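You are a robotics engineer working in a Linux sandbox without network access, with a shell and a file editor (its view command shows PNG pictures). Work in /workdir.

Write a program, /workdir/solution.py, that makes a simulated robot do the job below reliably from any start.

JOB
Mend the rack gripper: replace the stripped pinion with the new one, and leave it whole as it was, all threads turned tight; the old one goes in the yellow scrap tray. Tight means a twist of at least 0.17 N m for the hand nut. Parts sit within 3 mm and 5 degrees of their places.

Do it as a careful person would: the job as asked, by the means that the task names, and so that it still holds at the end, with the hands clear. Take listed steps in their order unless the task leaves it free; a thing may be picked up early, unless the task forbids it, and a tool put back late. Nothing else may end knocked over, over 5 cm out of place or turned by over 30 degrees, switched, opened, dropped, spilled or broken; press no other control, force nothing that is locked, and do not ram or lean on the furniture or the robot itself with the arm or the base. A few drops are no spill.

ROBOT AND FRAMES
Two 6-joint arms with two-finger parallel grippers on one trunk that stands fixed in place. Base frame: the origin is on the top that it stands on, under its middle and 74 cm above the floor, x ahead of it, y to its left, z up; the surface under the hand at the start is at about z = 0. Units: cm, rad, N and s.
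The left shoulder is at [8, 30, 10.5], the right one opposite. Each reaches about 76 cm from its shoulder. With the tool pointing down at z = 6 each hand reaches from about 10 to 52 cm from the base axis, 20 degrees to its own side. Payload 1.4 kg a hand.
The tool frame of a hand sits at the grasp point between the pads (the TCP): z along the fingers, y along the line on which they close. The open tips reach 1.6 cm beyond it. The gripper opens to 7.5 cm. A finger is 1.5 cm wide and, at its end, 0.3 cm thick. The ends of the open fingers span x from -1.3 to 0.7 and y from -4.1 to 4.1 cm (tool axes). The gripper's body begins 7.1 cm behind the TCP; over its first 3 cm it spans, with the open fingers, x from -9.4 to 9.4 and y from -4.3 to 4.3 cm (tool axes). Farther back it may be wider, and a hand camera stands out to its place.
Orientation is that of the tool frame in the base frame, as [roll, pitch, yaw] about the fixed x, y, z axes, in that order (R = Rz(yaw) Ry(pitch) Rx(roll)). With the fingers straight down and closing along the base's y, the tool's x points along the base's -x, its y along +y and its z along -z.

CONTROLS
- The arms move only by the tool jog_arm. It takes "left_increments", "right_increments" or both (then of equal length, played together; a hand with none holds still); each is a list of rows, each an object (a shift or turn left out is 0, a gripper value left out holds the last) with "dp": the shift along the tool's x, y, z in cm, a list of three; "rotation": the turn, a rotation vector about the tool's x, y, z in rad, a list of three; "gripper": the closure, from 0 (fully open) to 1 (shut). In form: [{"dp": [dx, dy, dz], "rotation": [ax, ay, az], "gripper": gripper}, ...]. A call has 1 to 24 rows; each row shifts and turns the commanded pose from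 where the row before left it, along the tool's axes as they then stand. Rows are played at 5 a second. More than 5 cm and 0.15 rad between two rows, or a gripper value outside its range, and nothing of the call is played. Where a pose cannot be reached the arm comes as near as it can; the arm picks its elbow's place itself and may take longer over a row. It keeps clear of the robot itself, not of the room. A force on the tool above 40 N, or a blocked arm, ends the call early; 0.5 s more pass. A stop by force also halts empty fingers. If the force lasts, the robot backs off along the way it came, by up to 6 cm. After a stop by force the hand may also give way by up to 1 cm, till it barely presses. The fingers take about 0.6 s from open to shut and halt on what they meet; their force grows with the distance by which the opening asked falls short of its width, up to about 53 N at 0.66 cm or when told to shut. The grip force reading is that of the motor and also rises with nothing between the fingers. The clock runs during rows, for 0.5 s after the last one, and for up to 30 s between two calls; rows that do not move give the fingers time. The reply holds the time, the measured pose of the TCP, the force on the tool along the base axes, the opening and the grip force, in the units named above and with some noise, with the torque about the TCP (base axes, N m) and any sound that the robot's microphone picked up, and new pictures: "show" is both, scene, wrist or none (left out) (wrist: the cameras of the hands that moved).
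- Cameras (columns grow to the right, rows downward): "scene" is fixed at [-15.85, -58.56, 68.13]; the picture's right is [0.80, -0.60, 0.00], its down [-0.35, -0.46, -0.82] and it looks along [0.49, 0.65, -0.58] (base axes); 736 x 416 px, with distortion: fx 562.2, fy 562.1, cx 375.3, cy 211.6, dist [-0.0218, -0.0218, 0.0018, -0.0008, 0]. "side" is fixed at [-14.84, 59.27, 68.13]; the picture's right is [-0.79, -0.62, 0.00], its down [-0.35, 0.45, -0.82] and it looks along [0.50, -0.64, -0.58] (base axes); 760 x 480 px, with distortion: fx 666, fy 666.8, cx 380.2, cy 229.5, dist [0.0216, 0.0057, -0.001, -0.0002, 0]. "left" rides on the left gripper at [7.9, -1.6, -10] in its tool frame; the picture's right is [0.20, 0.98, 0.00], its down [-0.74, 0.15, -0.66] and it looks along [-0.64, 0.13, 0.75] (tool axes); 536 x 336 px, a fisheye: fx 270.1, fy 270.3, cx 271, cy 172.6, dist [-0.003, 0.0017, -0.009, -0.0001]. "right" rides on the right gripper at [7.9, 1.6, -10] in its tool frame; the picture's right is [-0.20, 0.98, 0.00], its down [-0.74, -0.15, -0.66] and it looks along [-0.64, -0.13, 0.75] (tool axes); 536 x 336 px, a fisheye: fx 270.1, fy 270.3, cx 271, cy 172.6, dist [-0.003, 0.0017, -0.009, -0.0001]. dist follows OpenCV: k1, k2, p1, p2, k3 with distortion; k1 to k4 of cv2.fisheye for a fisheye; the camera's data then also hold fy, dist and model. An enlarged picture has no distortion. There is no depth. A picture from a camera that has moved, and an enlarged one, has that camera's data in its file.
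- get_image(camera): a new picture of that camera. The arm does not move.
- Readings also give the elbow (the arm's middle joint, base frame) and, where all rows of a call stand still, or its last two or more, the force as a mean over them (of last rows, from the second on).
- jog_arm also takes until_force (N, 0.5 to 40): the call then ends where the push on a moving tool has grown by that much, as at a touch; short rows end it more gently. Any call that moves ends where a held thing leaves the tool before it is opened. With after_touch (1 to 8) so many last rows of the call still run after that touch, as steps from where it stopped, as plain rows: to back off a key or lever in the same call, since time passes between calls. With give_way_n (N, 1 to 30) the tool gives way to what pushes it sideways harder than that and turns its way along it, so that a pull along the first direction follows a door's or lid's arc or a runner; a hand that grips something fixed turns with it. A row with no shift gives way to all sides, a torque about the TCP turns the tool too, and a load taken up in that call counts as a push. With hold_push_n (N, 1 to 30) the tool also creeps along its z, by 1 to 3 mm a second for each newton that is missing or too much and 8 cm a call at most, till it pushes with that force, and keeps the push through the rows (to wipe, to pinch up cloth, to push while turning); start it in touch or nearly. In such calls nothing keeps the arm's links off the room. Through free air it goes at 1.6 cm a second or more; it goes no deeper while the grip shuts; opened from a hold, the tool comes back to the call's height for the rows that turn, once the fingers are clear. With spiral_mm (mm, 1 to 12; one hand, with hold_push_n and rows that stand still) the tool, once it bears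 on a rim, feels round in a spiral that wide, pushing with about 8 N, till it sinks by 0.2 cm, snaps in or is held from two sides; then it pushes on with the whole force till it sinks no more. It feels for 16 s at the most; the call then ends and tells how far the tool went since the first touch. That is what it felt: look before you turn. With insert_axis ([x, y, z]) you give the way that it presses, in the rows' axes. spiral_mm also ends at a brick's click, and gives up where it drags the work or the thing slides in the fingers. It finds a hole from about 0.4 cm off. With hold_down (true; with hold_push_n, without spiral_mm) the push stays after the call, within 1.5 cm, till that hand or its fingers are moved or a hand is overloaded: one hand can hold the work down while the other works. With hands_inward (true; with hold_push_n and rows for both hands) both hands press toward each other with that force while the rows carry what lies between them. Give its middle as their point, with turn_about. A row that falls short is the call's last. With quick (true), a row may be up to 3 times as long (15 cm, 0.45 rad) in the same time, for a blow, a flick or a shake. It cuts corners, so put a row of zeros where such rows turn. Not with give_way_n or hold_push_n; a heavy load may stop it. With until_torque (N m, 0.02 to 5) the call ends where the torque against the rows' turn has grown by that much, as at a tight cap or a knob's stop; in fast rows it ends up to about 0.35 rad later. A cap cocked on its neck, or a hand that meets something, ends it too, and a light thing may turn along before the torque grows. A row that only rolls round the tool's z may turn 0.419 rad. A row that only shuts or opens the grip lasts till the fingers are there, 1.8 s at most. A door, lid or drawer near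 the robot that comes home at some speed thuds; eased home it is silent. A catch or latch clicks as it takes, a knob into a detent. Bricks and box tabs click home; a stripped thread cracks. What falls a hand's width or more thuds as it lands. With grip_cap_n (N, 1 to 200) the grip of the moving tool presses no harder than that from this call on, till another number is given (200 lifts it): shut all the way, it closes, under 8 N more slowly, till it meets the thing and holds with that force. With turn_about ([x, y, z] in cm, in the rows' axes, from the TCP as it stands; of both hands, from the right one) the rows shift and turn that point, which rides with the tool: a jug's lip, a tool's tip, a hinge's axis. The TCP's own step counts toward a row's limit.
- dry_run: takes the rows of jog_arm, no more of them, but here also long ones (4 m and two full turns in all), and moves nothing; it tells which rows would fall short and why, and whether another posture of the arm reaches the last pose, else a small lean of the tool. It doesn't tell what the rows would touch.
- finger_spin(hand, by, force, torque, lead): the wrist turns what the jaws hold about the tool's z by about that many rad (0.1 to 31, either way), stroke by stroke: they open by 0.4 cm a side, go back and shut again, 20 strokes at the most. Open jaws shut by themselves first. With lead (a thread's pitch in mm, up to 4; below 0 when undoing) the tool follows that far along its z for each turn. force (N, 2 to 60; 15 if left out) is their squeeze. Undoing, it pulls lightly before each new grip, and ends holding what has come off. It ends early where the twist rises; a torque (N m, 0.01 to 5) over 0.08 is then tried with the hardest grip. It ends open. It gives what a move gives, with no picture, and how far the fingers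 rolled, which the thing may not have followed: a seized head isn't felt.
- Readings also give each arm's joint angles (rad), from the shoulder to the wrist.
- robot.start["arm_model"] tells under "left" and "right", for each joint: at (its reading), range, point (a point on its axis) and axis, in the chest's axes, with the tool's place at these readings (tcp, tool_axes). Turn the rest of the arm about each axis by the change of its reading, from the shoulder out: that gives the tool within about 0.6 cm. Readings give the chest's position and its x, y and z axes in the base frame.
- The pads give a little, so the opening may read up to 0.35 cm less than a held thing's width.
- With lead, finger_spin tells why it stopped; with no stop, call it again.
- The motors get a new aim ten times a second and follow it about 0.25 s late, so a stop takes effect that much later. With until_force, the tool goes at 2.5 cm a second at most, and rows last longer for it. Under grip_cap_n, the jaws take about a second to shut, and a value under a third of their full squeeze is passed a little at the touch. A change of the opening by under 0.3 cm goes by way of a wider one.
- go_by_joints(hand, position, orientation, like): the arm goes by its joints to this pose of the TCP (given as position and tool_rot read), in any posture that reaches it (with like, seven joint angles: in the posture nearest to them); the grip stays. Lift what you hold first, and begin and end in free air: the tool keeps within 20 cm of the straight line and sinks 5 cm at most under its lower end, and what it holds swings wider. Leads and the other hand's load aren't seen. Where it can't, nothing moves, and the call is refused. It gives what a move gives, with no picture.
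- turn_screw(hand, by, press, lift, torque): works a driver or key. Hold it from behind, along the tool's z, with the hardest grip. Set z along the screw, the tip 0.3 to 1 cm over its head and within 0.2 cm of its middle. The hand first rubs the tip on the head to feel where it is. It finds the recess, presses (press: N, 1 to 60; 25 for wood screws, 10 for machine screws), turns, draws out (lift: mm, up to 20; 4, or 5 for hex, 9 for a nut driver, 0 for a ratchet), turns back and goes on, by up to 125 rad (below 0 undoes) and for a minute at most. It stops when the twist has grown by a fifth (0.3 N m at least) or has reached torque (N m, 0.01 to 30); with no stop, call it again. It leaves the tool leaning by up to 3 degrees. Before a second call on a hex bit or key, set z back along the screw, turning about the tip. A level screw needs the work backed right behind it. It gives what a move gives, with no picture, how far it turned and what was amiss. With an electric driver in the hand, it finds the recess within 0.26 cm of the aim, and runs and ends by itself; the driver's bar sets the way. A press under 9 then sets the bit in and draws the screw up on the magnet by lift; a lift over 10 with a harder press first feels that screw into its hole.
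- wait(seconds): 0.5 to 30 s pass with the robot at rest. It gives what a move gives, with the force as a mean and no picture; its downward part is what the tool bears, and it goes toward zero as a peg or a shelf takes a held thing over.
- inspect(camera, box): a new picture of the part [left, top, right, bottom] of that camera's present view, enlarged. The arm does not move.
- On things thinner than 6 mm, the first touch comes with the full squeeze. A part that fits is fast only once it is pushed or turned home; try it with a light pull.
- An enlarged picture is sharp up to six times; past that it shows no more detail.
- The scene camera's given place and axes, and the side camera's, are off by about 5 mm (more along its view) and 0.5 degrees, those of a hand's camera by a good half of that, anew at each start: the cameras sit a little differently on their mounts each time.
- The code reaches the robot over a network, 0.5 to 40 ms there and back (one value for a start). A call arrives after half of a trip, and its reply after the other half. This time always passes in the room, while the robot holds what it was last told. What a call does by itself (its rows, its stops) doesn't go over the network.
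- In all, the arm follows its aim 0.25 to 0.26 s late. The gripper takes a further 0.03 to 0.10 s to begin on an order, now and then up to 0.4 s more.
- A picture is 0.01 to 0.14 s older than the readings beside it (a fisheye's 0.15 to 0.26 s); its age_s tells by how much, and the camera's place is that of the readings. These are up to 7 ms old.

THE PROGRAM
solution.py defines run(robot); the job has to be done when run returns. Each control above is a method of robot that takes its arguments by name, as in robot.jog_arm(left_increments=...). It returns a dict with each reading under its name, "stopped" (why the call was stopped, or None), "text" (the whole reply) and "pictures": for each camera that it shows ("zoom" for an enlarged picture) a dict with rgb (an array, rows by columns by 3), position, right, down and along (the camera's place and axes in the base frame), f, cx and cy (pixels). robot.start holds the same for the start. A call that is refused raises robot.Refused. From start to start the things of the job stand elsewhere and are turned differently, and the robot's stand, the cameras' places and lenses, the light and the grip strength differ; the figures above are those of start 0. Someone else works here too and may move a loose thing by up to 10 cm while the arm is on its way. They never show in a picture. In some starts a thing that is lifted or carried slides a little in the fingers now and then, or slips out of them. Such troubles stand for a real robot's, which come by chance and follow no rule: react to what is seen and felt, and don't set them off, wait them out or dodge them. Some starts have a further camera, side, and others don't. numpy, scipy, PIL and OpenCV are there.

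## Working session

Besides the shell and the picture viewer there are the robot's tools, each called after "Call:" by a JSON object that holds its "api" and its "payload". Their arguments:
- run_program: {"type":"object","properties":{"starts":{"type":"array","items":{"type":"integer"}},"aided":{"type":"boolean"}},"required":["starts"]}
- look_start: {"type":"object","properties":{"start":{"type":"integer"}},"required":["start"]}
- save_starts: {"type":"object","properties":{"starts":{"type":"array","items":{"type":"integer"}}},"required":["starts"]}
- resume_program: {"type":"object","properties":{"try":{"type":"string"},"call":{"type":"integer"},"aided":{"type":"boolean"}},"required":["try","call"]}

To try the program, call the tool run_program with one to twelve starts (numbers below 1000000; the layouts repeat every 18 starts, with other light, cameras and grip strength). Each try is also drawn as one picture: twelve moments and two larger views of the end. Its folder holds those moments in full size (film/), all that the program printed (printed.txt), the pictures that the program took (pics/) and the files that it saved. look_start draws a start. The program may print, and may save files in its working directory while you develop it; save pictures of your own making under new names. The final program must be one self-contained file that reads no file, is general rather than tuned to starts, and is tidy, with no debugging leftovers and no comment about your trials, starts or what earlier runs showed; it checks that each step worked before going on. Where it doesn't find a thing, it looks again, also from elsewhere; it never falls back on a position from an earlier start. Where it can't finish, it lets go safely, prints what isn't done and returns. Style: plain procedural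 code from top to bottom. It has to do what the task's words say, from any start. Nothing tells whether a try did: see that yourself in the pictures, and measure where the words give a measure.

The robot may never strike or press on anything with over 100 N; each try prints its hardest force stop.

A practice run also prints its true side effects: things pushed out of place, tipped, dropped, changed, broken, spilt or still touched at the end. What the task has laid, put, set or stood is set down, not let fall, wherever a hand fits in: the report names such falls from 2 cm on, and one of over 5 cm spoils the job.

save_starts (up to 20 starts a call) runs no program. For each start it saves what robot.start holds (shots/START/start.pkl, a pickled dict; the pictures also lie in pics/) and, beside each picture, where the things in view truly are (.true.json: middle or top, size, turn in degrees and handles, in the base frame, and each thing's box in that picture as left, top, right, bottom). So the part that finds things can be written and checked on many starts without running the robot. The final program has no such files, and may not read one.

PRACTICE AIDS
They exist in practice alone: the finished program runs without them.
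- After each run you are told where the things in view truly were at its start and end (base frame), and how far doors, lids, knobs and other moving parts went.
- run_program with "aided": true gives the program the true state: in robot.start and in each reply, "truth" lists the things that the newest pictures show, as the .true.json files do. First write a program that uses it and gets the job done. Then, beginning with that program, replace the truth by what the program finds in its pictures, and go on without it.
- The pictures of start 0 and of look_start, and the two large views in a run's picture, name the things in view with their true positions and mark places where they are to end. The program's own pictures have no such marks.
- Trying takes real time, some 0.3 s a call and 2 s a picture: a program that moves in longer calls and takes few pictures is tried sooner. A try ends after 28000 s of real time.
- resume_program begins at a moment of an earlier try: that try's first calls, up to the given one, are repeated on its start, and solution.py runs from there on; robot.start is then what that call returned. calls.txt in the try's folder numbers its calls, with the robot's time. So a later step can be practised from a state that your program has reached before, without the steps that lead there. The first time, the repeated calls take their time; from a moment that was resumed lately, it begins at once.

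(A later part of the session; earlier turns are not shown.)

```bash
cd /workdir; cat dev/p8_handling.py
```

```text
# ---------------------------------------------------------------- handling parts

def grasp_for(robot, room, arm, part, pose, need=0.4, square=True):
    """The best tool pose for taking a part at this pose; None if the arm has none.

    A grasp that need not be square may lean against the part's axis; on the cover it may also be off the middle, and
    aslant across its width.
    """
    cover, depth = part["colour"] == "tinted", (part["height"] - part["grip"]) / 2
    yaws = (0, np.pi) if cover else YAWS + np.arctan2(pose[2, 1], pose[2, 0] + 1e-6)
    fingers, bottom = hand_points(part["gape"]), carry(pose, part["outline"])[:, 2].min()
    pitches = [0] if square else np.arange(-20, 20) * np.pi / 20
    slants = product((0, -1.3, 1.3, -2.6, 2.6), (0, -0.2, 0.2, -0.38, 0.38)) if cover and not square else [(0, 0)]
    choices = []
    for yaw, pitch, (along, roll) in product(yaws, pitches, slants):
        T = pose @ downward([0, 0, part["grip"] + depth], yaw) @ frame([along, 0, 0], turn([0, pitch, 0]))
        T = T @ frame(rotation=turn([roll, 0, 0])) @ frame([0, 0, depth - TIP + abs(roll) * part["width"] / 2])
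        sunk = max(bottom + 0.1 - carry(T, fingers)[:, 2].min(), 0)
        if np.pi - lean(T) < MOST_LEAN and sunk < depth + 0.1:
            cost = 6 * (abs(pitch) + abs(roll)) + 0.4 * abs(along) + 4 * sunk + 2 * abs(T[2, 1])
            choices.append((cost, raised(T, sunk)))
    return best_pose(robot, room, arm, choices, part, need)


def can_serve(robot, room, arms, part, pose, need):
    """Tells whether each arm can take the part at this pose, turned as the first would bring it if it holds it now."""
    with suppress(Trouble):
        if arms[0]["held"] is part:
            pose = upright(pose[:3, 3], heading(placing_for(robot, room, arms[0], pose) @ arms[0]["hold"]))
        return all(grasp_for(robot, room, arm, part, pose, need) is not None for arm in arms)
    return False


def free_spot(robot, room, part, arms):
    """A fresh, bare place near the housing where each of the arms can set the part down and take it again."""
    H = room["housing"]
    spare = CELL * cv2.distanceTransform(((ground(room, [part]) == 0) & room["bare"]).astype(np.uint8), cv2.DIST_L2, 5)
    spare -= part["radius"]
    costs = length(GRID - H[:2, 3] + [5, 0]) + 15 * np.maximum(2.6 - spare, 0) + 3 * np.maximum(12 - GRID[..., 0], 0)
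    costs += 10 * (length(GRID - part["pose"][:2, 3]) < 3)
    for other in room["parts"]:
        if other["colour"] == "white" and other is not part:
            costs += 3 * np.maximum(part["radius"] + 8 - length(GRID - other["pose"][:2, 3]), 0)
    for arm in arms:
        radii = length(GRID - arm["pivots"][0, :2])
        costs += 3 * np.maximum(radii - 34, 0) + 3 * np.maximum(19 - radii, 0)
    for need in (1.6, 0.4):
        left = np.where(spare > 1.2, costs, np.inf)
        for _ in range(15):
            cell = GRID[np.unravel_index(left.argmin(), left.shape)]
            pose = upright([*cell, 0], heading(H))
            if left.min() < np.inf and can_serve(robot, room, arms, part, pose, need):
                return pose
            left[length(GRID - cell) < 3] = np.inf
    raise Trouble(f"there is no free place for the {part['name']}")


def approach_housing(robot, room, arm, T):
    """Before the hand comes down to T among the housing's parts, see from above that it still stands there."""
    if T is not None and at_housing(room, T[:3, 3]) and length(meant_pose(arm)[:2, 3] - T[:2, 3]) > 5:
        travel(robot, room, arm, raised(T, max(12.8 - T[2, 3], 0)))
        take_bearings(robot, room, arm, 1.5)


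def hover_over(robot, room, arm, part, choose):
    """Bring the open fingers exactly over a part; choose gives the grasp. Returns it, or None if the part is gone.

    Each pose on the way counts as refused till the hand has got there and has seen the part.
    """
    open_clear(robot, room, arm, part["gape"])
    approach_housing(robot, room, arm, choose())
    grasp = choose()
    for attempt in range(7):
        if grasp is None:
            return None
        before, rough = part["pose"], attempt == 0 and not part["seated"]
        by_base = polar(arm, before[:3, 3])[0] < 15
        clearance = max(1.6 if part["colour"] == "tinted" else 0.7, (5.5 if by_base else 2.2) * rough)
        hover = grasp @ frame([0, 0, carry(inverse(grasp), part_points(part))[:, 2].min() - TIP - clearance])
        arm["refused"].append(hover)
        arrive(robot, room, arm, hover)
        if held_up(arm) > 1.1:
            raise Trouble(f"the hand met something over the {part['name']}")
        if at_housing(room, part["pose"][:3, 3]):
            take_bearings(robot, room, arm)
        if not part["seated"] and not sight_part(robot, room, arm["hand"], part, 2.5 if rough else 0.5):
            part["lost"] = True
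            return None
        arm["refused"].pop()
        move = part["pose"] @ inverse(before)
        if part["colour"] != "tinted":
            axis = np.cross(before[:3, 2], part["pose"][:3, 2])
            move = frame(part["pose"][:3, 3], turn(axis)) @ frame(-before[:3, 3])
        miss = difference(move @ hover, true_pose(arm))
        alike = before[:3, 2] @ part["pose"][:3, 2] > 0.99
        slack = attempt * (0.03 if part["seated"] else 0.05)
        settled = length(miss[:2]) < 0.1 + slack and abs(miss[2]) < 0.3 + 1.3 * slack
        if alike and settled and abs(miss[5]) < 0.025 + 0.005 * attempt and not rough:
            return move @ grasp
        grasp = move @ grasp if attempt and alike and length(miss[:3]) < 1 else choose()
    arm["refused"].append(hover)
    raise Trouble(f"the hand does not settle over the {part['name']}")


def pick_up(robot, room, arm, part, need, square):
    """Grip a part and lift it clear, unless it is not found where it was or cannot be reached after all."""
    make_ready(robot, room, arm)
    grasp = hover_over(robot, room, arm, part, lambda: grasp_for(robot, room, arm, part, part["pose"], need, square))
    if grasp is None:
        return
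    glide(robot, arm, grasp)
    if held_up(arm) > 0.55:
        for other in room["parts"]:
            other["lost"] |= other is part or not other["seated"] and length(other["pose"][:2, 3] - grasp[:2, 3]) < 7
        raise Trouble(f"the fingers met something on their way down to the {part['name']}")
    part["squeezed"] = part["width"] - 0.7
    set_opening(robot, arm, part["squeezed"])
    if not -0.25 < arm["opening"] - part["width"] < 0.45:
        part["lost"] = True
        raise Trouble(f"the fingers have no proper hold of the {part['name']}")
    hold = inverse(true_pose(arm)) @ part["pose"]
    aside = carry(hold, [0, 0, (part["grip"] + part["height"]) / 2])[1]
    arm.update(held=part, hold=frame([0, -aside, 0]) @ hold)
    part["seated"] = False
    lowest = part_points(part)[:, 2].min()
    shift_up(robot, arm, max(STUD_TOP + 0.7 - lowest, 0.8) if at_housing(room, part["pose"][:3, 3]) else 0.8)


def held_square(arm):
    return np.pi - lean(arm["hold"]) < 0.15 and abs(arm["hold"][0, 3]) < 0.8


def stance(arm):
    """The frame under the held part, in the tool's, that is level when the hand holds it as upright as it can."""
    hold = arm["hold"]
    axis = np.cross([0, 0, -1], hold[:3, 2])
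    R = turn(-max(np.pi - lean(hold) - MOST_LEAN, 0) * axis / (length(axis) + 1e-9)) @ hold[:3, :3]
    points = carry(hold, arm["held"]["outline"]) @ R
    lowest = min(points[:, 2].min(), (hand_points(arm["opening"]) @ R)[:, 2].min())
    return frame(R @ [*points[:, :2].mean(0), lowest], R)


def let_go(robot, arm):
    part = arm["held"]
    shift_up(robot, arm, np.clip(held_up(arm) - 0.05, 0, 1))
    if not part["seated"]:
        part["pose"] = true_pose(arm) @ arm["hold"]
    arm["held"] = None
    set_opening(robot, arm, part["gape"])
    shift_up(robot, arm, max(part_points(part)[:, 2].max() + 0.8 + TIP - meant_pose(arm)[2, 3], 0), 0.8)


def placing_for(robot, room, arm, goal, yaws=YAWS, need=0.4):
    below = inverse(stance(arm))
    tool = best_pose(robot, room, arm, [(0, goal @ upright([0, 0, 0], yaw) @ below) for yaw in yaws], arm["held"], need)
    if tool is None:
        raise Trouble(f"the {arm['hand']} hand cannot bring the {arm['held']['name']} to its place")
    return tool


def touch_down(robot, arm, depth):
    """Go down in steps till the hand no longer follows; tells whether that happened within this depth."""
    for _ in range(int(depth / 0.5)):
        before = held_up(arm)
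        shift_up(robot, arm, -0.5, 0.3)
        if held_up(arm) > max(before + 0.23, 0.35):
            return True
    return False


def set_down(robot, room, arm, goal):
    """Lower the held part till it stands at goal, let it go and see how it lies."""
    part = arm["held"]
    travel(robot, room, arm, raised(placing_for(robot, room, arm, goal), 2.6))
    check_hold(robot, room, arm)
    tool = raised(placing_for(robot, room, arm, goal), 2.6)
    if length(difference(tool, meant_pose(arm))[3:]) > 0.1:
        travel(robot, room, arm, tool)
    shift_up(robot, arm, -0.6, 0.3)
    if not touch_down(robot, arm, 6) or (true_pose(arm) @ stance(arm))[2, 3] > goal[2, 3] + 3.2:
        room["bare"] &= length(GRID - goal[:2, 3]) > part["radius"]
        raise Trouble(f"the {part['name']} does not come to stand where it should")
    let_go(robot, arm)
    if lean(part["pose"]) < 0.6:
        part["pose"] = upright([*part["pose"][:2, 3], part_points(part)[:, 2].min()], heading(part["pose"]))
    part["lost"] = not sight_part(robot, room, arm["hand"], part, 0.8)


def take(robot, room, part, wanted):
    """Get the part squarely into the wanted arm's hand; if need be, by way of the table and the other arm."""
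    arms = sorted(room["arms"].values(), key=lambda arm: arm is not wanted)
    for _ in range(8):
        if part["lost"]:
            find_part(robot, room, part)
        kinds = [(-3, True)] if part["seated"] else [(0.4, True), (0.4, False), (0, False), (-3, False)]
        ways = sorted(product(kinds, arms), key=lambda way: refusals(way[1], part["pose"], [12, 12, 30, 9, 9, 9]) > 1)
        able = ((arm, *kind) for kind, arm in ways
                if grasp_for(robot, room, arm, part, part["pose"], *kind) is not None)
        arm, need, square = next(able, (None, 0, False))
        if arm is None:
            part["lost"] = True
            raise Trouble(f"neither hand can get at the {part['name']}")
        pick_up(robot, room, arm, part, need, square)
        if arm["held"]:
            if arm is wanted and held_square(arm):
                return
            set_down(robot, room, arm, free_spot(robot, room, part, [arm, wanted]))
    raise Trouble(f"the {part['name']} cannot be picked up")


def press_home(robot, arm, tool, entries):
    """Lower the held part to the tool pose, pausing where it has entered by a little; tells whether it got there."""
    for height in entries:
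        glide(robot, arm, raised(tool, height - 0.55), 0.25)
        if held_up(arm) > 0.35:
            return False
    glide(robot, arm, raised(tool, -0.3), 0.3)
    return true_pose(arm)[2, 3] < tool[2, 3] + 0.25


def seat(robot, room, arm, place, entries):
    """Put the held part on its pin or studs, at this place in the housing; its foot meets them at the entries."""
    part, entries = arm["held"], np.subtract(entries, place[2, 3])
    yaws = (0, np.pi) if part["colour"] == "tinted" else YAWS
    approach_housing(robot, room, arm, placing_for(robot, room, arm, room["housing"] @ place, yaws, -3))
    for k, nudge in enumerate(np.r_[np.zeros((1, 6)), circle(0, 0, 0, -0.11, 4), circle(0, 0, 0, 0.17, 5)][:, :3]):
        aimed = place @ upright(nudge, 0.04 * wrap(k, 3) * (part["colour"] == "white"))
        for attempt in range(5):
            tool = placing_for(robot, room, arm, room["housing"] @ aimed, yaws, -3)
            arrive(robot, room, arm, raised(tool, entries[0] + 0.5))
            take_bearings(robot, room, arm)
            if not (check_hold(robot, room, arm) and held_square(arm)):
                raise Trouble(f"the {part['name']} does not lie right in the fingers")
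            tool = placing_for(robot, room, arm, room["housing"] @ aimed, yaws, -3)
            miss = difference(raised(tool, entries[0] + 0.5), true_pose(arm))
            if length(miss[:2]) < 0.06 + 0.015 * attempt and length(miss[3:]) < 0.02 + 0.005 * attempt:
                break
        if press_home(robot, arm, tool, entries):
            part.update(pose=room["housing"] @ place, seated=True)
            return
        glide(robot, arm, raised(tool, entries[0] + 0.7))
    raise Trouble(f"the {part['name']} does not go into its place")


def confirm_seat(robot, room, arm, part):
    correct_aim(arm, 0.8)
    part["lost"] = True
    take_bearings(robot, room, arm)
    part["lost"] = not sight_part(robot, room, arm["hand"], part, 0.5)
    if part["lost"] or not part["seated"]:
        raise Trouble(f"the {part['name']} does not sit in its place")


def push_rack(robot, room, arm, side, shift, miss):
    """Shut the jaws loosely around the place where a rack's finger belongs, which slides it there."""
    def goal():
        poses = [room["housing"] @ downward([0, side * (FINGER_Y + shift), 8.9 + TIP], yaw) for yaw in (0, np.pi)]
        return min(poses, key=lambda T: abs(wrap(heading(T) - polar(arm, T[:3, 3])[1])))

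    gape = 2.6 + 2 * abs(miss)
    open_clear(robot, room, arm, gape)
    for _ in range(2):
        arrive(robot, room, arm, raised(goal(), 1.7))
        take_bearings(robot, room, arm)
    glide(robot, arm, goal())
    if held_up(arm) < 0.55:
        for opening in (1.9, 1.45, gape):
            set_opening(robot, arm, opening)
    shift_up(robot, arm, 2.2, 0.8)


# ---------------------------------------------------------------- threads

def stroke_ends(arm, place):
    """The yaws between which the hand can turn about this place in one stroke."""
    yaws = polar(arm, place)[1] + np.arange(-2.3, 2.31, 0.08)
    stops = np.flatnonzero([True] + [joints_for(arm, downward(place, yaw), 0.05) is None for yaw in yaws] + [True])
    widest = np.diff(stops).argmax()
    if stops[widest + 1] - stops[widest] < 8:
        raise Trouble(f"the {arm['hand']} hand cannot turn at the stud")
    return yaws[stops[widest]], yaws[stops[widest + 1] - 2]


def hand_yaw(arm):
    here = meant_pose(arm)
    return polar(arm, here[:3, 3])[1] + wrap(heading(here) - polar(arm, here[:3, 3])[1])


def stroke(robot, arm, place, yaw, opening=None, lift=0.0, **options):
    """Set the fingers, then turn, higher by lift, about the upright line through the place; ends there at this yaw."""
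    here, first = meant_pose(arm), hand_yaw(arm)
    shares = np.cumsum(np.r_[0.35, np.ones(int(abs(yaw - first) / 0.36)), 0.35])
    poses = [downward(here[:3, 3] + share * (place - here[:3, 3]), first + share * (yaw - first))
             for share in shares / shares[-1]]
    if lift:
        poses = [raised(pose, lift) for pose in [here, here] + poses + poses[-1:]] + poses[-1:]
    return play(robot, arm, [leaning_joints(arm, pose) for pose in poses], opening, **options)


def turn_back(robot, arm, nut, yaw):
    """Let go of the nut and turn to this yaw, with the fingertips above the pinion's hub."""
    stroke(robot, arm, nut_grasp(nut), yaw, nut["gape"], 0.7)
    correct_aim(arm, 0.5)


def nut_grasp(nut):
    return nut["pose"][:3, 3] + [0, 0, nut["grip"] + TIP]


def comes_off(robot, arm):
    """Pull lightly on the nut; tells whether it follows."""
    before = true_pose(arm)[2, 3]
    for least in (0.08, 0.45):
        shift_up(robot, arm, 0.55, 0.3)
        if true_pose(arm)[2, 3] - before < least:
            return False
    return True


def get_to_nut(robot, room, arm, nut):
    """Lower the open fingers around a nut on its stud; returns the ends of a stroke."""
    make_ready(robot, room, arm)
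    ends = stroke_ends(arm, nut_grasp(nut) + [0, 0, 1.5])
    yaw = np.clip(heading(room["housing"]), ends[0] + 0.2, ends[1] - 0.2)
    glide(robot, arm, hover_over(robot, room, arm, nut, lambda: downward(nut_grasp(nut), yaw)), 0.5)
    if held_up(arm) > 0.55:
        raise Trouble(f"the fingers met something on their way down to the {nut['name']}")
    return ends


def unscrew(robot, room, arm, nut):
    """Turn a nut off its stud; ends holding it above the stud."""
    first, last = get_to_nut(robot, room, arm, nut)
    top = DECK + 0.8 + THREAD_LENGTH
    for _ in range(int(60 / (last - first))):
        turn_back(robot, arm, nut, first)
        nut["pose"] = raised(nut["pose"], min(THREAD_LEAD * (last - first), top - nut["pose"][2, 3]))
        nut["squeezed"] = nut["width"] - 0.7
        stroke(robot, arm, nut_grasp(nut), last, nut["squeezed"])
        if arm["opening"] < nut["width"] - 0.3:
            raise Trouble(f"the fingers have no proper hold of the {nut['name']}")
        if nut["pose"][2, 3] > top - 0.05:
            hold = inverse(true_pose(arm)) @ upright([*true_pose(arm)[:2, 3], nut["pose"][2, 3]])
            if comes_off(robot, arm):
                arm.update(held=nut, hold=hold)
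                nut["seated"] = False
                return shift_up(robot, arm, 0.5)
    raise Trouble(f"the {nut['name']} does not come off")


def tighten(robot, arm, nut, first):
    """Turn on in small steps; tells whether the twist on the nut has risen well above what counts as tight."""
    if hand_yaw(arm) < first + 0.8:
        turn_back(robot, arm, nut, first + 1.2)
        set_opening(robot, arm, 0)
    twists, tight = [0], False
    while len(twists) < 10 and not tight:
        twists.append(stroke(robot, arm, nut_grasp(nut), hand_yaw(arm) - 0.08)[arm["hand"] + "_moment"][2])
        tight = twists[-1] > 0.33 or min(twists[-2:]) > 0.28
    play(robot, arm, [0.7 * arm["joints"] + 0.3 * arm["meant"]])
    return tight


def screw_on(robot, arm, nut):
    """Turn a nut down its stud till it is tight; the fingers are around it."""
    first, last = stroke_ends(arm, nut_grasp(nut) + [0, 0, 1.5])
    for _ in range(int(70 / (last - first))):
        begin = hand_yaw(arm)
        reply = stroke(robot, arm, nut_grasp(nut) - [0, 0, 0.1], first, nut["width"] - 0.7, until_torque=0.15)
        if arm["opening"] < nut["width"] - 0.3:
            raise Trouble(f"the fingers have no proper hold of the {nut['name']}")
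        nut["pose"] = raised(nut["pose"], max(THREAD_LEAD * (hand_yaw(arm) - begin), DECK + 0.8 - nut["pose"][2, 3]))
        if reply["stopped"] and tighten(robot, arm, nut, first):
            return
        turn_back(robot, arm, nut, last)
    raise Trouble(f"the {nut['name']} does not get tight")
```

```bash
cd /workdir; cat dev/p9_job.py dev/p0_head.py
```

```text
# ---------------------------------------------------------------- the job

def new_room(start):
    """What is known of the room; until the housing is seen, it is supposed to stand between the arms."""
    arms = {hand: new_arm(start, hand) for hand in ("left", "right")}
    H = frame(sum(rest_pose(arm)[:3, 3] for arm in arms.values()) * [0.5, 0.5, 0])
    parts = [dict(new_part(name, colour, (x, 0, z)), pose=H @ frame([x, 0, z])) for name, colour, x, z in (
        ("near nut", "blue", -STUD_X, DECK + 0.8), ("far nut", "blue", STUD_X, DECK + 0.8),
        ("cover", "tinted", 0, DECK), ("stripped pinion", "brown", 0, FLOOR), ("new pinion", "white", 0, FLOOR))]
    parts[-1]["lost"] = True
    return {"arms": arms, "housing": H, "housing lost": True, "racks": [0.0, 0.0], "tray": None, "parts": parts,
            "cameras": {name: dict(picture, pose=camera_pose(picture), green=table_colour(picture))
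                        for name, picture in start["pictures"].items()},
            "bare": np.zeros(GRID.shape[:2], bool)}


def worker(room):
    return min(room["arms"].values(), key=lambda arm: polar(arm, room["housing"][:3, 3])[0] - 2 * arm["calibrated"])


def look_at_racks(robot, room, arm):
    make_ready(robot, room, arm)
    travel(robot, room, arm, over_housing(room, arm))
    open_clear(robot, room, arm, 7.5)
    measure_racks(room, take_bearings(robot, room, arm, 1.5))


def survey(robot, room):
    """Calibrate the hand that will work on the housing, and note where the racks stand."""
    arm = worker(room)
    look_at_racks(robot, room, arm)
    view(robot, room, arm["hand"])
    room["rack places"] = list(room["racks"])


def square_racks(robot, room):
    """Slide the racks back if they have crept from where they stood."""
    arm = worker(room)
    for tries in range(6):
        look_at_racks(robot, room, arm)
        misses = np.subtract(room["racks"], room["rack places"])
        k = np.abs(misses).argmax()
        if max(abs(misses[k]), abs(misses[0] - misses[1])) < 0.16 + 0.015 * tries:
            return
        push_rack(robot, room, arm, (1, -1)[k], room["rack places"][k], misses[k])
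    raise Trouble("the racks do not go back to their places")


def take_off(robot, room, part):
    """Take a nut or the cover off the housing and set it down on the table."""
    arm = worker(room)
    keep_track(robot, room)
    place = free_spot(robot, room, part, [arm])
    if part["seated"] and part["colour"] == "blue":
        unscrew(robot, room, arm, part)
    else:
        take(robot, room, part, arm)
    set_down(robot, room, arm, place)


def scrap(robot, room, part):
    keep_track(robot, room)
    arm = worker(room)
    if polar(arm, room["tray"][:3, 3])[0] > 43:
        arm = min(room["arms"].values(), key=lambda arm: polar(arm, room["tray"][:3, 3])[0])
    if length(part["pose"][:2, 3] - room["tray"][:2, 3]) < 9:
        make_ready(robot, room, arm)
        go_to_look(robot, room, arm, part["pose"][:3, 3])
        if lies_in_tray(robot, room, arm, part):
            return
    take(robot, room, part, arm)
    for least in (4.4, 4, 3.4):
        travel(robot, room, arm, raised(placing_for(robot, room, arm, room["tray"]), 7))
        radius, pose = spot_tray(view(robot, room, arm["hand"]))
        if radius < 1.5:
            break
        room["tray"] = pose
        if radius > least:
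            set_down(robot, room, arm, pose)
            if part["lost"] or not lies_in_tray(robot, room, arm, part):
                raise Trouble(f"the {part['name']} is not seen in the tray")
            return
    room["tray"] = None
    raise Trouble("the tray is not where it was")


def fit_in(robot, room, part):
    """Put the new pinion on its pin, in mesh with the racks, or the cover on its studs."""
    if part["seated"]:
        return
    arm = worker(room)
    if part["colour"] == "white":
        square_racks(robot, room)
    take(robot, room, part, arm)
    if part["colour"] == "tinted":
        seat(robot, room, arm, part["place"], (STUD_TOP, FLOOR + 2.4))
    else:
        meshing = upright([0, 0, 0], np.mean(room["racks"]) / PITCH_RADIUS)
        seat(robot, room, arm, part["place"] @ meshing, (PIN_TOP, DECK))
    let_go(robot, arm)
    confirm_seat(robot, room, arm, part)


def fit_nut(robot, room, nut):
    arm = worker(room)
    if nut["seated"]:
        get_to_nut(robot, room, arm, nut)
    else:
        take(robot, room, nut, arm)
        seat(robot, room, arm, raised(nut["place"], THREAD_LENGTH), [STUD_TOP])
        arm["held"] = None
    screw_on(robot, arm, nut)
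    set_opening(robot, arm, nut["gape"])
    shift_up(robot, arm, 2.5, 0.8)
    confirm_seat(robot, room, arm, nut)
    if nut["pose"][2, 3] > nut["place"][2, 3] + 0.35:
        unscrew(robot, room, arm, nut)
        raise Trouble(f"the {nut['name']} got tight before it reached the cover")


def free_hands(robot, room):
    """Lift the hands straight up from whatever they are at, and set down what they hold."""
    for arm in room["arms"].values():
        if arm["held"] is None and arm["opening"] < 6:
            set_opening(robot, arm, min(arm["opening"] + 0.8, 6.25))
        if meant_pose(arm)[2, 3] < 12.5:
            with suppress(NoWay):
                shift_up(robot, arm, 13 - meant_pose(arm)[2, 3], 1)
                correct_aim(arm, 0.7)
    for arm in room["arms"].values():
        if arm["held"]:
            set_down(robot, room, arm, free_spot(robot, room, arm["held"], [arm]))


def find_things(robot, room):
    if room["housing lost"]:
        find_housing(robot, room)
    if room["tray"] is None:
        find_tray(robot, room)
    for part in room["parts"]:
        if part["lost"]:
            find_part(robot, room, part)


def clear_hands(robot, room):
    for arm in room["arms"].values():
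        withdraw(robot, room, arm)


def attempt(robot, room, step, *arguments):
    """Do a step, and after trouble do it again with free hands; tells whether it was done."""
    troubles = []
    for arm in room["arms"].values():
        arm["refused"] = []
    while len(troubles) < 10 and troubles.count(Unseen) < 2:
        try:
            if troubles:
                free_hands(robot, room)
            if step not in (free_hands, clear_hands):
                find_things(robot, room)
            step(robot, room, *arguments)
            return True
        except (Trouble, robot.Refused) as trouble:
            print("Trouble:", trouble)
            troubles.append(type(trouble))
    return False


def run(robot):
    room = new_room(robot.start)
    near, far, cover, old, new = room["parts"]
    steps = [("look the gripper over", survey), ("take off the near nut", take_off, near),
             ("take off the far nut", take_off, far), ("take off the cover", take_off, cover),
             ("scrap the stripped pinion", scrap, old), ("fit the new pinion", fit_in, new),
             ("fit the cover", fit_in, cover), ("screw on the far nut", fit_nut, far),
             ("screw on the near nut", fit_nut, near), ("leave the racks as they were", square_racks)]
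    while steps and attempt(robot, room, *steps[0][1:]):
        steps.pop(0)
    if steps:
        attempt(robot, room, free_hands)
    if not attempt(robot, room, clear_hands):
        steps.append(("take the hands away",))
    print("Not done: " + ", ".join(step[0] for step in steps) if steps else "Done.")
"""Replace the stripped pinion of the rack gripper.

Lengths are in cm. A pose is a 4 x 4 matrix in the base frame. The housing's origin is on the table under its pin,
with x along the studs; a loose part's origin is the middle of its foot.
"""
from contextlib import suppress
from itertools import chain, islice, product

import cv2
import numpy as np
from scipy.ndimage import gaussian_filter1d, maximum_filter1d
from scipy.optimize import least_squares
from scipy.spatial import ConvexHull
from scipy.spatial.transform import Rotation

TIP = 1.6
JOINTS = [0, 1, 3, 4, 5, 6]
FRICTION = np.array([0.004, 0.01, 0.005, 0.006, 0.007, 0.007])

FLOOR, DECK, PIN_TOP, STUD_TOP, RACK_TOP = 4.1, 5.15, 5.6, 7.2, 9.9
STUD_X, FINGER_Y = 3.3, 5.67
TEETH, TOOTH_PITCH, PITCH_RADIUS = 14, 0.2 * np.pi, 1.4
THREAD_LEAD, THREAD_LENGTH = 0.1 / (2 * np.pi), 0.6
MOST_LEAN, GOOD_FIT = 0.63, 0.45

YAWS = np.arange(TEETH) * 2 * np.pi / TEETH
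CELL = 0.4
GRID = np.stack(np.meshgrid(np.arange(-14, 58, CELL), np.arange(-58, 58, CELL), indexing="ij"), -1)


class Trouble(Exception):
    """A step did not work; it may be tried again."""


class NoWay(Trouble):
    """A move cannot be planned; nothing has moved."""


class Unseen(Trouble):
    """A thing was looked for from everywhere, in vain."""
```

```bash
cd /workdir; cat dev/p4_arms.py dev/drive_low.py dev/drive_res.py dev/log.py; ls tries | tail -30
```

```text
# ---------------------------------------------------------------- arms

def tool_reading(reply, hand):
    return frame(reply[hand + "_position"], Rotation.from_euler("xyz", reply[hand + "_tool_rot"]).as_matrix())


def new_arm(start, hand):
    """An arm's model and state.

    "joints" and "aim" are in the motors' terms; the true joint angles differ from theirs by "offsets". "mount" is
    the camera's pose in the tool's frame, and "hold" that of the "held" part. It failed at the "refused" poses.
    """
    model = start["arm_model"][hand]
    chest = frame(start["chest position"], nearest_rotation(np.array(start["chest axes"]).T))
    axes = np.array(model["axis"])[JOINTS] @ chest[:3, :3].T
    arm = {"hand": hand, "rest": np.array(model["at"])[JOINTS], "range": np.array(model["range"])[JOINTS],
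           "axes": axes / length(axes)[:, None], "pivots": carry(chest, np.array(model["point"])[JOINTS]),
           "tool": chest @ frame(model["tcp"], nearest_rotation(np.array(model["tool_axes"]).T)),
           "offsets": np.zeros(6), "mount": inverse(tool_reading(start, hand)) @ camera_pose(start["pictures"][hand]),
           "held": None, "hold": None, "refused": [], "mounted": False, "calibrated": False}
    note_reply(arm, start)
    start_afresh(arm)
    return arm


def start_afresh(arm):
    arm.update(aim=forward(arm, arm["joints"])[0], meant=arm["joints"], drag=np.zeros(6))


def note_reply(arm, reply):
    hand = arm["hand"]
    joints = np.array(reply[hand + "_joint angles"])[JOINTS]
    finer = solve_joints(arm, tool_reading(reply, hand), joints)
    arm.update(joints=joints if finer is None else finer, opening=reply[hand + "_opening"])
    return reply


def forward(arm, joints):
    """The tool's pose at these joint angles, and its Jacobian."""
    T, axes, pivots = np.eye(4), [], []
    for axis, pivot, R in zip(arm["axes"], arm["pivots"], turn(arm["axes"] * (joints - arm["rest"])[:, None])):
        axes.append(T[:3, :3] @ axis)
        pivots.append(carry(T, pivot))
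        T = T @ frame(pivot - R @ pivot, R)
    T = T @ arm["tool"]
    return T, np.c_[np.cross(axes, T[:3, 3] - pivots), axes].T


def polar(arm, position):
    """The distance and bearing of a place from the arm's base."""
    x, y = position[:2] - arm["pivots"][0, :2]
    return np.hypot(x, y), np.arctan2(y, x)


def solve_joints(arm, T, joints=None):
    """Joint angles, elbow up, that put the tool at T; None if it is out of reach."""
    if joints is None:
        bearing = polar(arm, carry(T @ inverse(arm["tool"]), arm["pivots"][5]))[1]
        joints = np.array([bearing * np.sign(arm["axes"][0, 2]), 0.3, 1.6, 1.2, np.pi / 2,
                           wrap(heading(T) - bearing) * np.sign(arm["axes"][5, 2])])
    for _ in range(14):
        pose, J = forward(arm, joints)
        miss = difference(T, pose)
        if np.abs(miss).max() < 2e-4:
            return joints
        step = np.linalg.lstsq(J, miss, rcond=None)[0]
        joints = joints + step * min(1, 0.5 / np.abs(step).max())
    return None


def true_pose(arm):
    return forward(arm, arm["joints"] + arm["offsets"])[0]


def meant_pose(arm):
    return forward(arm, arm["meant"] + arm["offsets"])[0]


def joints_for(arm, T, margin=0.04):
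    """The motors' angles that truly put the tool at T; None if they cannot."""
    joints = solve_joints(arm, T)
    if joints is None:
        return None
    joints = joints - arm["offsets"]
    return joints if np.all((joints > arm["range"][:, 0] + margin) & (joints < arm["range"][:, 1] - margin)) else None


def leaning_joints(arm, T):
    """The motors' angles for T, with the fingers leaning outward as far as the wrist needs it."""
    bearing, angle = polar(arm, T[:3, 3])[1], 0
    while angle < 1:
        joints = solve_joints(arm, displaced(T, angle * np.array([0, 0, 0, np.sin(bearing), -np.cos(bearing), 0])))
        excess = 0.15 if joints is None else joints[3] - arm["offsets"][3] - arm["range"][3, 1] + 0.02
        if excess <= 0:
            return np.clip(joints - arm["offsets"], arm["range"][:, 0] + 0.015, arm["range"][:, 1] - 0.015)
        angle += 0.6 * excess + 0.004
    raise NoWay(f"the {arm['hand']} hand cannot reach {np.round(T[:3, 3], 1)}")


def row(before, after):
    step = inverse(before) @ after
    return {"dp": step[:3, 3].tolist(), "rotation": turn_vector(step[:3, :3]).tolist()}


def play(robot, arm, way, opening=None, **options):
    """Lead the motors through a list of joint angles, one row for each, aiming ahead of each joint's friction.

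    With an opening, the fingers go to it first. Notices when a held part has left the fingers.
    """
    rows = [] if opening is None else [{"gripper": 1 - opening / 7.5}]
    for joints in way:
        arm["drag"] = np.clip(arm["drag"] + (joints - arm["meant"]) / 0.003, -1, 1)
        arm["meant"] = joints
        aimed = np.clip(joints + arm["drag"] * FRICTION, arm["range"][:, 0] + 0.014, arm["range"][:, 1] - 0.014)
        before, arm["aim"] = arm["aim"], forward(arm, aimed)[0]
        rows.append(row(before, arm["aim"]))
    for first in range(0, len(rows), 24):
        try:
            reply = robot.jog_arm(**{arm["hand"] + "_increments": rows[first:first + 24]}, quick=True, **options)
        except robot.Refused:
            start_afresh(arm)
            raise
        note_reply(arm, reply)
        short = "out of reach" in reply["text"]
        if short:
            arm["refused"].append(meant_pose(arm))
        if short or reply["stopped"]:
            start_afresh(arm)
        part = arm["held"]
        if part and arm["opening"] < part["squeezed"] + 0.25:
            part.update(pose=true_pose(arm) @ arm["hold"], lost=True)
            arm["held"] = None
            raise Trouble(f"the {part['name']} slipped out of the fingers")
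        if reply["stopped"] and "until_torque" in options:
            break
        if reply["stopped"] or (short and way):
            raise Trouble(f"the {arm['hand']} arm did not get there: {reply['stopped'] or 'out of reach'}")
    return reply


def correct_aim(arm, share):
    """In free air the motors' place tells where their aim lies; the next rows make up for its error."""
    told = forward(arm, arm["joints"] + arm["drag"] * FRICTION)[0]
    arm["aim"] = displaced(arm["aim"], share * difference(told, arm["aim"]))


def straight(arm, here, T, step, angle=0.15):
    """Joint angles along the straight way between two true poses, at most a step and an angle apart."""
    change = difference(T, here)
    count = int(max(length(change[:3]) / step, length(change[3:]) / angle)) + 1
    return [leaning_joints(arm, displaced(here, change * (k + 1) / count)) for k in range(count)]


def glide(robot, arm, T, step=0.4):
    way = straight(arm, meant_pose(arm), T, step)
    return play(robot, arm, way + way[-1:])


def shift_up(robot, arm, height, step=0.4):
    return glide(robot, arm, raised(meant_pose(arm), height), step)


def set_opening(robot, arm, opening, **options):
    return play(robot, arm, [], opening, **options)


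def held_up(arm):
    """How far the tool stays above the place that it is sent to."""
    return true_pose(arm)[2, 3] - meant_pose(arm)[2, 3]


import sys; sys.path.insert(0,'/workdir/dev')
from log import *
STATE.update(most=3000,longest=1800,quiet=True)
class Dropper(Spy):
    want=None
    def jog_arm(s,**k):
        call=Spy.__getattr__(s,'jog_arm')
        key=[n for n in k if n.endswith('increments')][0];arm=STATE['room']['arms'][key.split('_')[0]];rows=k[key];part=arm['held']
        if part and s.want is not None and len(rows)>7 and 'dp' in rows[0]:
            T=tool_reading(STATE['reply'],arm['hand']);shift=true_pose(arm)[:3,3]-T[:3,3];H=STATE['room']['housing']@part['place'];away=[];z=[]
            for r in rows:
                T=T@frame(r['dp'],turn(r['rotation']));away.append(length((T[:3,3]+shift-H[:3,3])[:2]));z.append(T[2,3]+shift[2])
            away,z=np.array(away),np.array(z)
            hit=np.flatnonzero((away>s.want)&(z>9.3) if s.out else away<s.want)
            if s.want<0.2:hit=np.flatnonzero((away<.8)&(z>9.3)&(z<11.5))
            if len(hit):
                n=hit[0];s.want=None;rows=[dict(r) for r in rows[:n+1]]+[{}]
                rows[max(len(rows)-2,0)]['gripper']=1-(part['width']+.8)/7.5
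                call(**dict(k,**{key:rows}))
                r=call(**{key:[{'gripper':1-part['squeezed']/7.5}]});say('INJECTED drop of',part['name'],'at %.1f'%away[n],r[arm['hand']+'_position'])
                return dict(r,stopped='the held thing left the tool')
        return call(**k)
def put_on(robot,room,nut):
    arm=worker(room)
    if nut['seated']:return
    sol.take(robot,room,nut,arm);sol.seat(robot,room,arm,raised(nut['place'],THREAD_LENGTH),[STUD_TOP]);arm['held']=None
    sol.set_opening(robot,arm,nut['gape']);sol.shift_up(robot,arm,2.5,.8);sol.confirm_seat(robot,room,arm,nut)
def run(robot):
    spy=Dropper(robot);rng=np.random.default_rng(int(robot.start['pictures']['scene']['rgb'].sum()))
    x=[t['centre'][0] for t in robot.start['truth'] if t['name']=='new pinion'][0]
    kind={31.1:'nut',14.3:'nut',8.9:'nut',29.1:'new'}.get(round(x,1),'old');print(kind)
    def cycle(part,back):
        while True:
            spy.want,spy.out=max(rng.uniform(-3,5),0),True
            if not sol.attempt(spy,room,sol.take_off,part):break
            spy.want,spy.out=max(rng.uniform(-2,5),0),False
            if not sol.attempt(spy,room,back,part):break
        spy.want=None;print('GAVE UP',part['name']);sol.attempt(spy,room,sol.free_hands);part['lost']=False
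    try:
        room=sol.new_room(robot.start);near,far,cover,old,new=room['parts']
        assert sol.attempt(spy,room,sol.survey)
        if kind=='nut':
            cycle(far if x<10 else near,put_on);cycle(near if x<10 else far,put_on)
        else:
            for p in(near,far,cover):assert sol.attempt(spy,room,sol.take_off,p)
            if kind=='new':assert sol.attempt(spy,room,sol.scrap,old) and sol.attempt(spy,room,sol.fit_in,new)
            cycle(old if kind=='old' else new,sol.fit_in)
    except Exception as e:print(repr(e))
import sys; sys.path.insert(0,'/workdir/dev')
from log import *
def run(robot):
    try:
        robot,room=restore(robot,'038_start119',112)
        for arm in room['arms'].values():start_afresh(arm)
        cover=room['parts'][2];arm=room['arms']['left']
        cover.update(seated=False,lost=True,pose=raised(cover['pose'],2.8))
        STATE['room']=room
        sol.free_hands(robot,room)
        try:sol.find_part(robot,room,cover);print('found',P(cover['pose']))
        except Trouble as t:print(t)
    except Exception:traceback.print_exc(file=sys.stdout)
"""Development logging wrapped round sol's functions."""
from dbg import *
import time,traceback
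LOG=open('log.txt','w');T0=time.time();STATE={'n':0,'calls':0,'clock':0,'truth':[]}
def say(*a):
    print('%3d %5.0f'%(STATE['calls'],STATE['clock']),*a,file=LOG,flush=True)
class Spy:
    def __init__(s,robot,first=0):s.robot=robot;s.start=robot.start;s.Refused=robot.Refused;STATE['calls']=first
    def __getattr__(s,name):
        def f(**k):
            assert STATE['calls']<STATE.get('most',850) and time.time()-T0<STATE.get('longest',4500),'capped'
            r=getattr(s.robot,name)(**k);STATE['calls']+=1
            STATE['clock']=r.get('clock',STATE['clock']);STATE['reply']=r if 'left_force' in r else STATE.get('reply')
            if r.get('truth'):
                STATE['truth']=r['truth'];now=tr('finger rack')
                if now.count(';') and now!=STATE.get('racks'):say('RACKS',now);STATE['racks']=now
                for n in('leaflet','scrap tray','parts bin','housing','dish'):
                    now=tr(n)
                    if now and now!=STATE.get(n):say('THING',n,now);STATE[n]=now
            if r.get('stopped'):say('STOPPED',r['stopped'])
            for l in r['text'].split('\n'):
                if 'sound' in l or 'hear' in l or 'short' in l:say('TEXT',l[:60],l[l.find('('):][:90])
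            return r
        return f
def tr(name=None):
    return '; '.join(f"{t['centre']} y{t['yaw']:.0f} t{t['tilt']}" for t in STATE['truth'] if name in t['name'] and 'centre' in t)
def P(T):return '-' if T is None else f'{T[:3,3]} y{np.degrees(heading(T)):.1f} t{np.degrees(lean(T)):.1f}'
def key(part):return {'blue':'hand nut','tinted':'gear cover','brown':'stripped','white':'new pinion'}[part['colour']]
def wrapf(name,after=None,before=None):
    f=getattr(sol,name)
    def g(*a,**k):
        b=before(*a,**k) if before else None
        r=f(*a,**k)
        if after:after(r,b,*a,**k)
        return r
    setattr(sol,name,g)
def fs(r,b,picture,guesses,shape,*a,**k):
    STATE['q']=r[1];n=STATE['calls']
    cv2.imwrite('f%03d.jpg'%n,overlay(picture,r[0],shape,k=1),[1,88]);STATE['pic']=picture
    pickle.dump((dict(picture,tones=None,field=None,rgb=picture['rgb'].round().astype('u1')),guesses,r,STATE['truth']),open('f%03d.pkl'%n,'wb'));pickle.dump((shape,a,k),open('s%03d.pkl'%n,'wb'))
def force(arm):
    r=STATE['reply'];h=arm['hand'];return f"F{r[h+'_force']} Mz{r[h+'_moment'][2]} o{r[h+'_opening']} g{r[h+'_grasp_force']}"
def err(arm):return show(difference(true_pose(arm),meant_pose(arm)))
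wrapf('find_shape',fs)
wrapf('best_fit',lambda r,b,room,picture,guesses,part,span:(fs(r,b,picture,guesses[:1],part['shape']),say('      best_fit q%.2f'%r[1],P(r[0]))))
wrapf('credibility',lambda r,b,*a:STATE.update(cq=r));STATE['cq']=1
wrapf('take_bearings',lambda r,b,robot,room,arm,*a:say('  bearings q%.2f'%STATE['q'],show(difference(true_pose(arm),b)),'err',err(arm)),lambda robot,room,arm,*a:true_pose(arm))
wrapf('calibrate_camera',lambda r,b,robot,room,arm:say('mount q%.2f'%STATE['q'],show(difference(arm['mount'],b))),lambda robot,room,arm:arm['mount'])
wrapf('calibrate_arm',lambda r,b,robot,room,arm,f:say('calibrated',arm['hand'],'q%.2f'%STATE['q'],P(room['housing']),tr('housing'),arm['offsets']*1000))
wrapf('find_housing',lambda r,b,robot,room:say('housing q%.2f'%STATE['q'],P(room['housing'])))
wrapf('find_tray',lambda r,b,robot,room:say('tray',P(room['tray']),tr('tray')))
wrapf('sight_part',lambda r,b,robot,room,c,part,span:say('  sight',c,part['name'],r,'q%.2f c%.2f'%(STATE['q'],STATE['cq']),P(part['pose']),'true',tr(key(part))))
wrapf('search_for',lambda r,b,robot,room,c,part,eye,place:say('  search',c,part['name'],place,r,'q%.2f'%STATE['q'],P(part['pose']),part['seated'],'true',tr(key(part)),'%.0fs'%(time.time()-b)),lambda *a:time.time())
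wrapf('note_pose',lambda r,b,room,part,T,*a:say('    noted',r,P(T),'off place',show(difference(T,room['housing']@part['place']))[:3]) if at_housing(room,T[:3,3]) else None)
wrapf('lies_in_tray',lambda r,b,*a:say('  in tray',r))
wrapf('pick_up',None,lambda robot,room,arm,part,need,square:say('pick_up',arm['hand'],part['name'],need,square))
wrapf('check_hold',lambda r,b,robot,room,arm:say('  hold',r,'q%.2f'%STATE['q'],show(difference(arm['hold'],b)),P(true_pose(arm)@arm['hold']),'true',tr(key(arm['held']))),lambda robot,room,arm:arm['hold'])
wrapf('fit_shape',lambda r,b,*a,**k:STATE.setdefault('qs',[]).append(round(r[1],2)))
wrapf('measure_racks',lambda r,b,room,p:say('racks',np.array(room['racks']),np.array(STATE['qs'][-2:]),tr('finger rack')))
wrapf('free_spot',lambda r,b,robot,room,part,arms:say('spot',part['name'],P(r)))
wrapf('glide',lambda r,b,robot,arm,T,*a:say('    glide',arm['hand'],P(T),'err',err(arm),force(arm)))
wrapf('travel',lambda r,b,robot,room,arm,T:say('    travel',arm['hand'],P(T),'err',err(arm)))
wrapf('arrive',lambda r,b,robot,room,arm,T:say('    arrive',arm['hand'],P(T),'err',err(arm)))
wrapf('stroke',lambda r,b,robot,arm,*a,**k:say('    stroke err',err(arm),force(arm),tr('hand nut')))
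wrapf('press_home',lambda r,b,*a:say('  press_home',r,tr('pinion'),tr('cover'),tr('rack')))
wrapf('tighten',lambda r,b,*a:say('  tighten',r))
wrapf('clear_of_body',lambda r,b,robot,room,arm,T:say('      dry',r,P(T),'r %.1f roll %.2f'%(polar(arm,T[:3,3])[0],wrap(heading(T)-polar(arm,T[:3,3])[1]))))
wrapf('spot_tray',lambda r,b,p:(say('  tray spot %.1f'%r[0],P(r[1])),pickle.dump(p,open('t%03d.pkl'%STATE['calls'],'wb'))))
_attempt=sol.attempt
def attempt(robot,room,step,*a):
    STATE['room']=room;STATE['step']=step.__name__+' '+(a[0]['name'] if a else '')
    r=_attempt(robot,room,step,*a);keep(room,STATE['step']);return r
sol.attempt=attempt
def shout(*a):
    STATE.get('quiet') and a[0]=='Trouble:' or print(*a)
    if a[0]=='Trouble:':say('!!!!!',a[1],'| nuts',tr('hand nut'),'| cover',tr('gear cover'),'| old',tr('stripped'),'| new',tr('new pinion'));keep(STATE['room'],'trouble')
    else:say('END',*a,'| nuts',tr('hand nut'),'| cover',tr('gear cover'),'| old',tr('stripped'),'| new',tr('new pinion'),'| racks',tr('finger rack'),'| H',tr('housing'))
sol.print=shout
def keep(room,name):
    pickle.dump(room,open('room%d.pkl'%STATE['calls'],'wb'));say('=====',name,'real %.0f'%(time.time()-T0))
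def restore(robot,run,call):
    room=pickle.load(open(f'/workdir/runs/{run}/room{call}.pkl','rb'))
    for arm in room['arms'].values():note_reply(arm,robot.start) if 'left_position' in robot.start else None
    return Spy(robot,call),roomls: cannot access 'tries': No such file or directory
```

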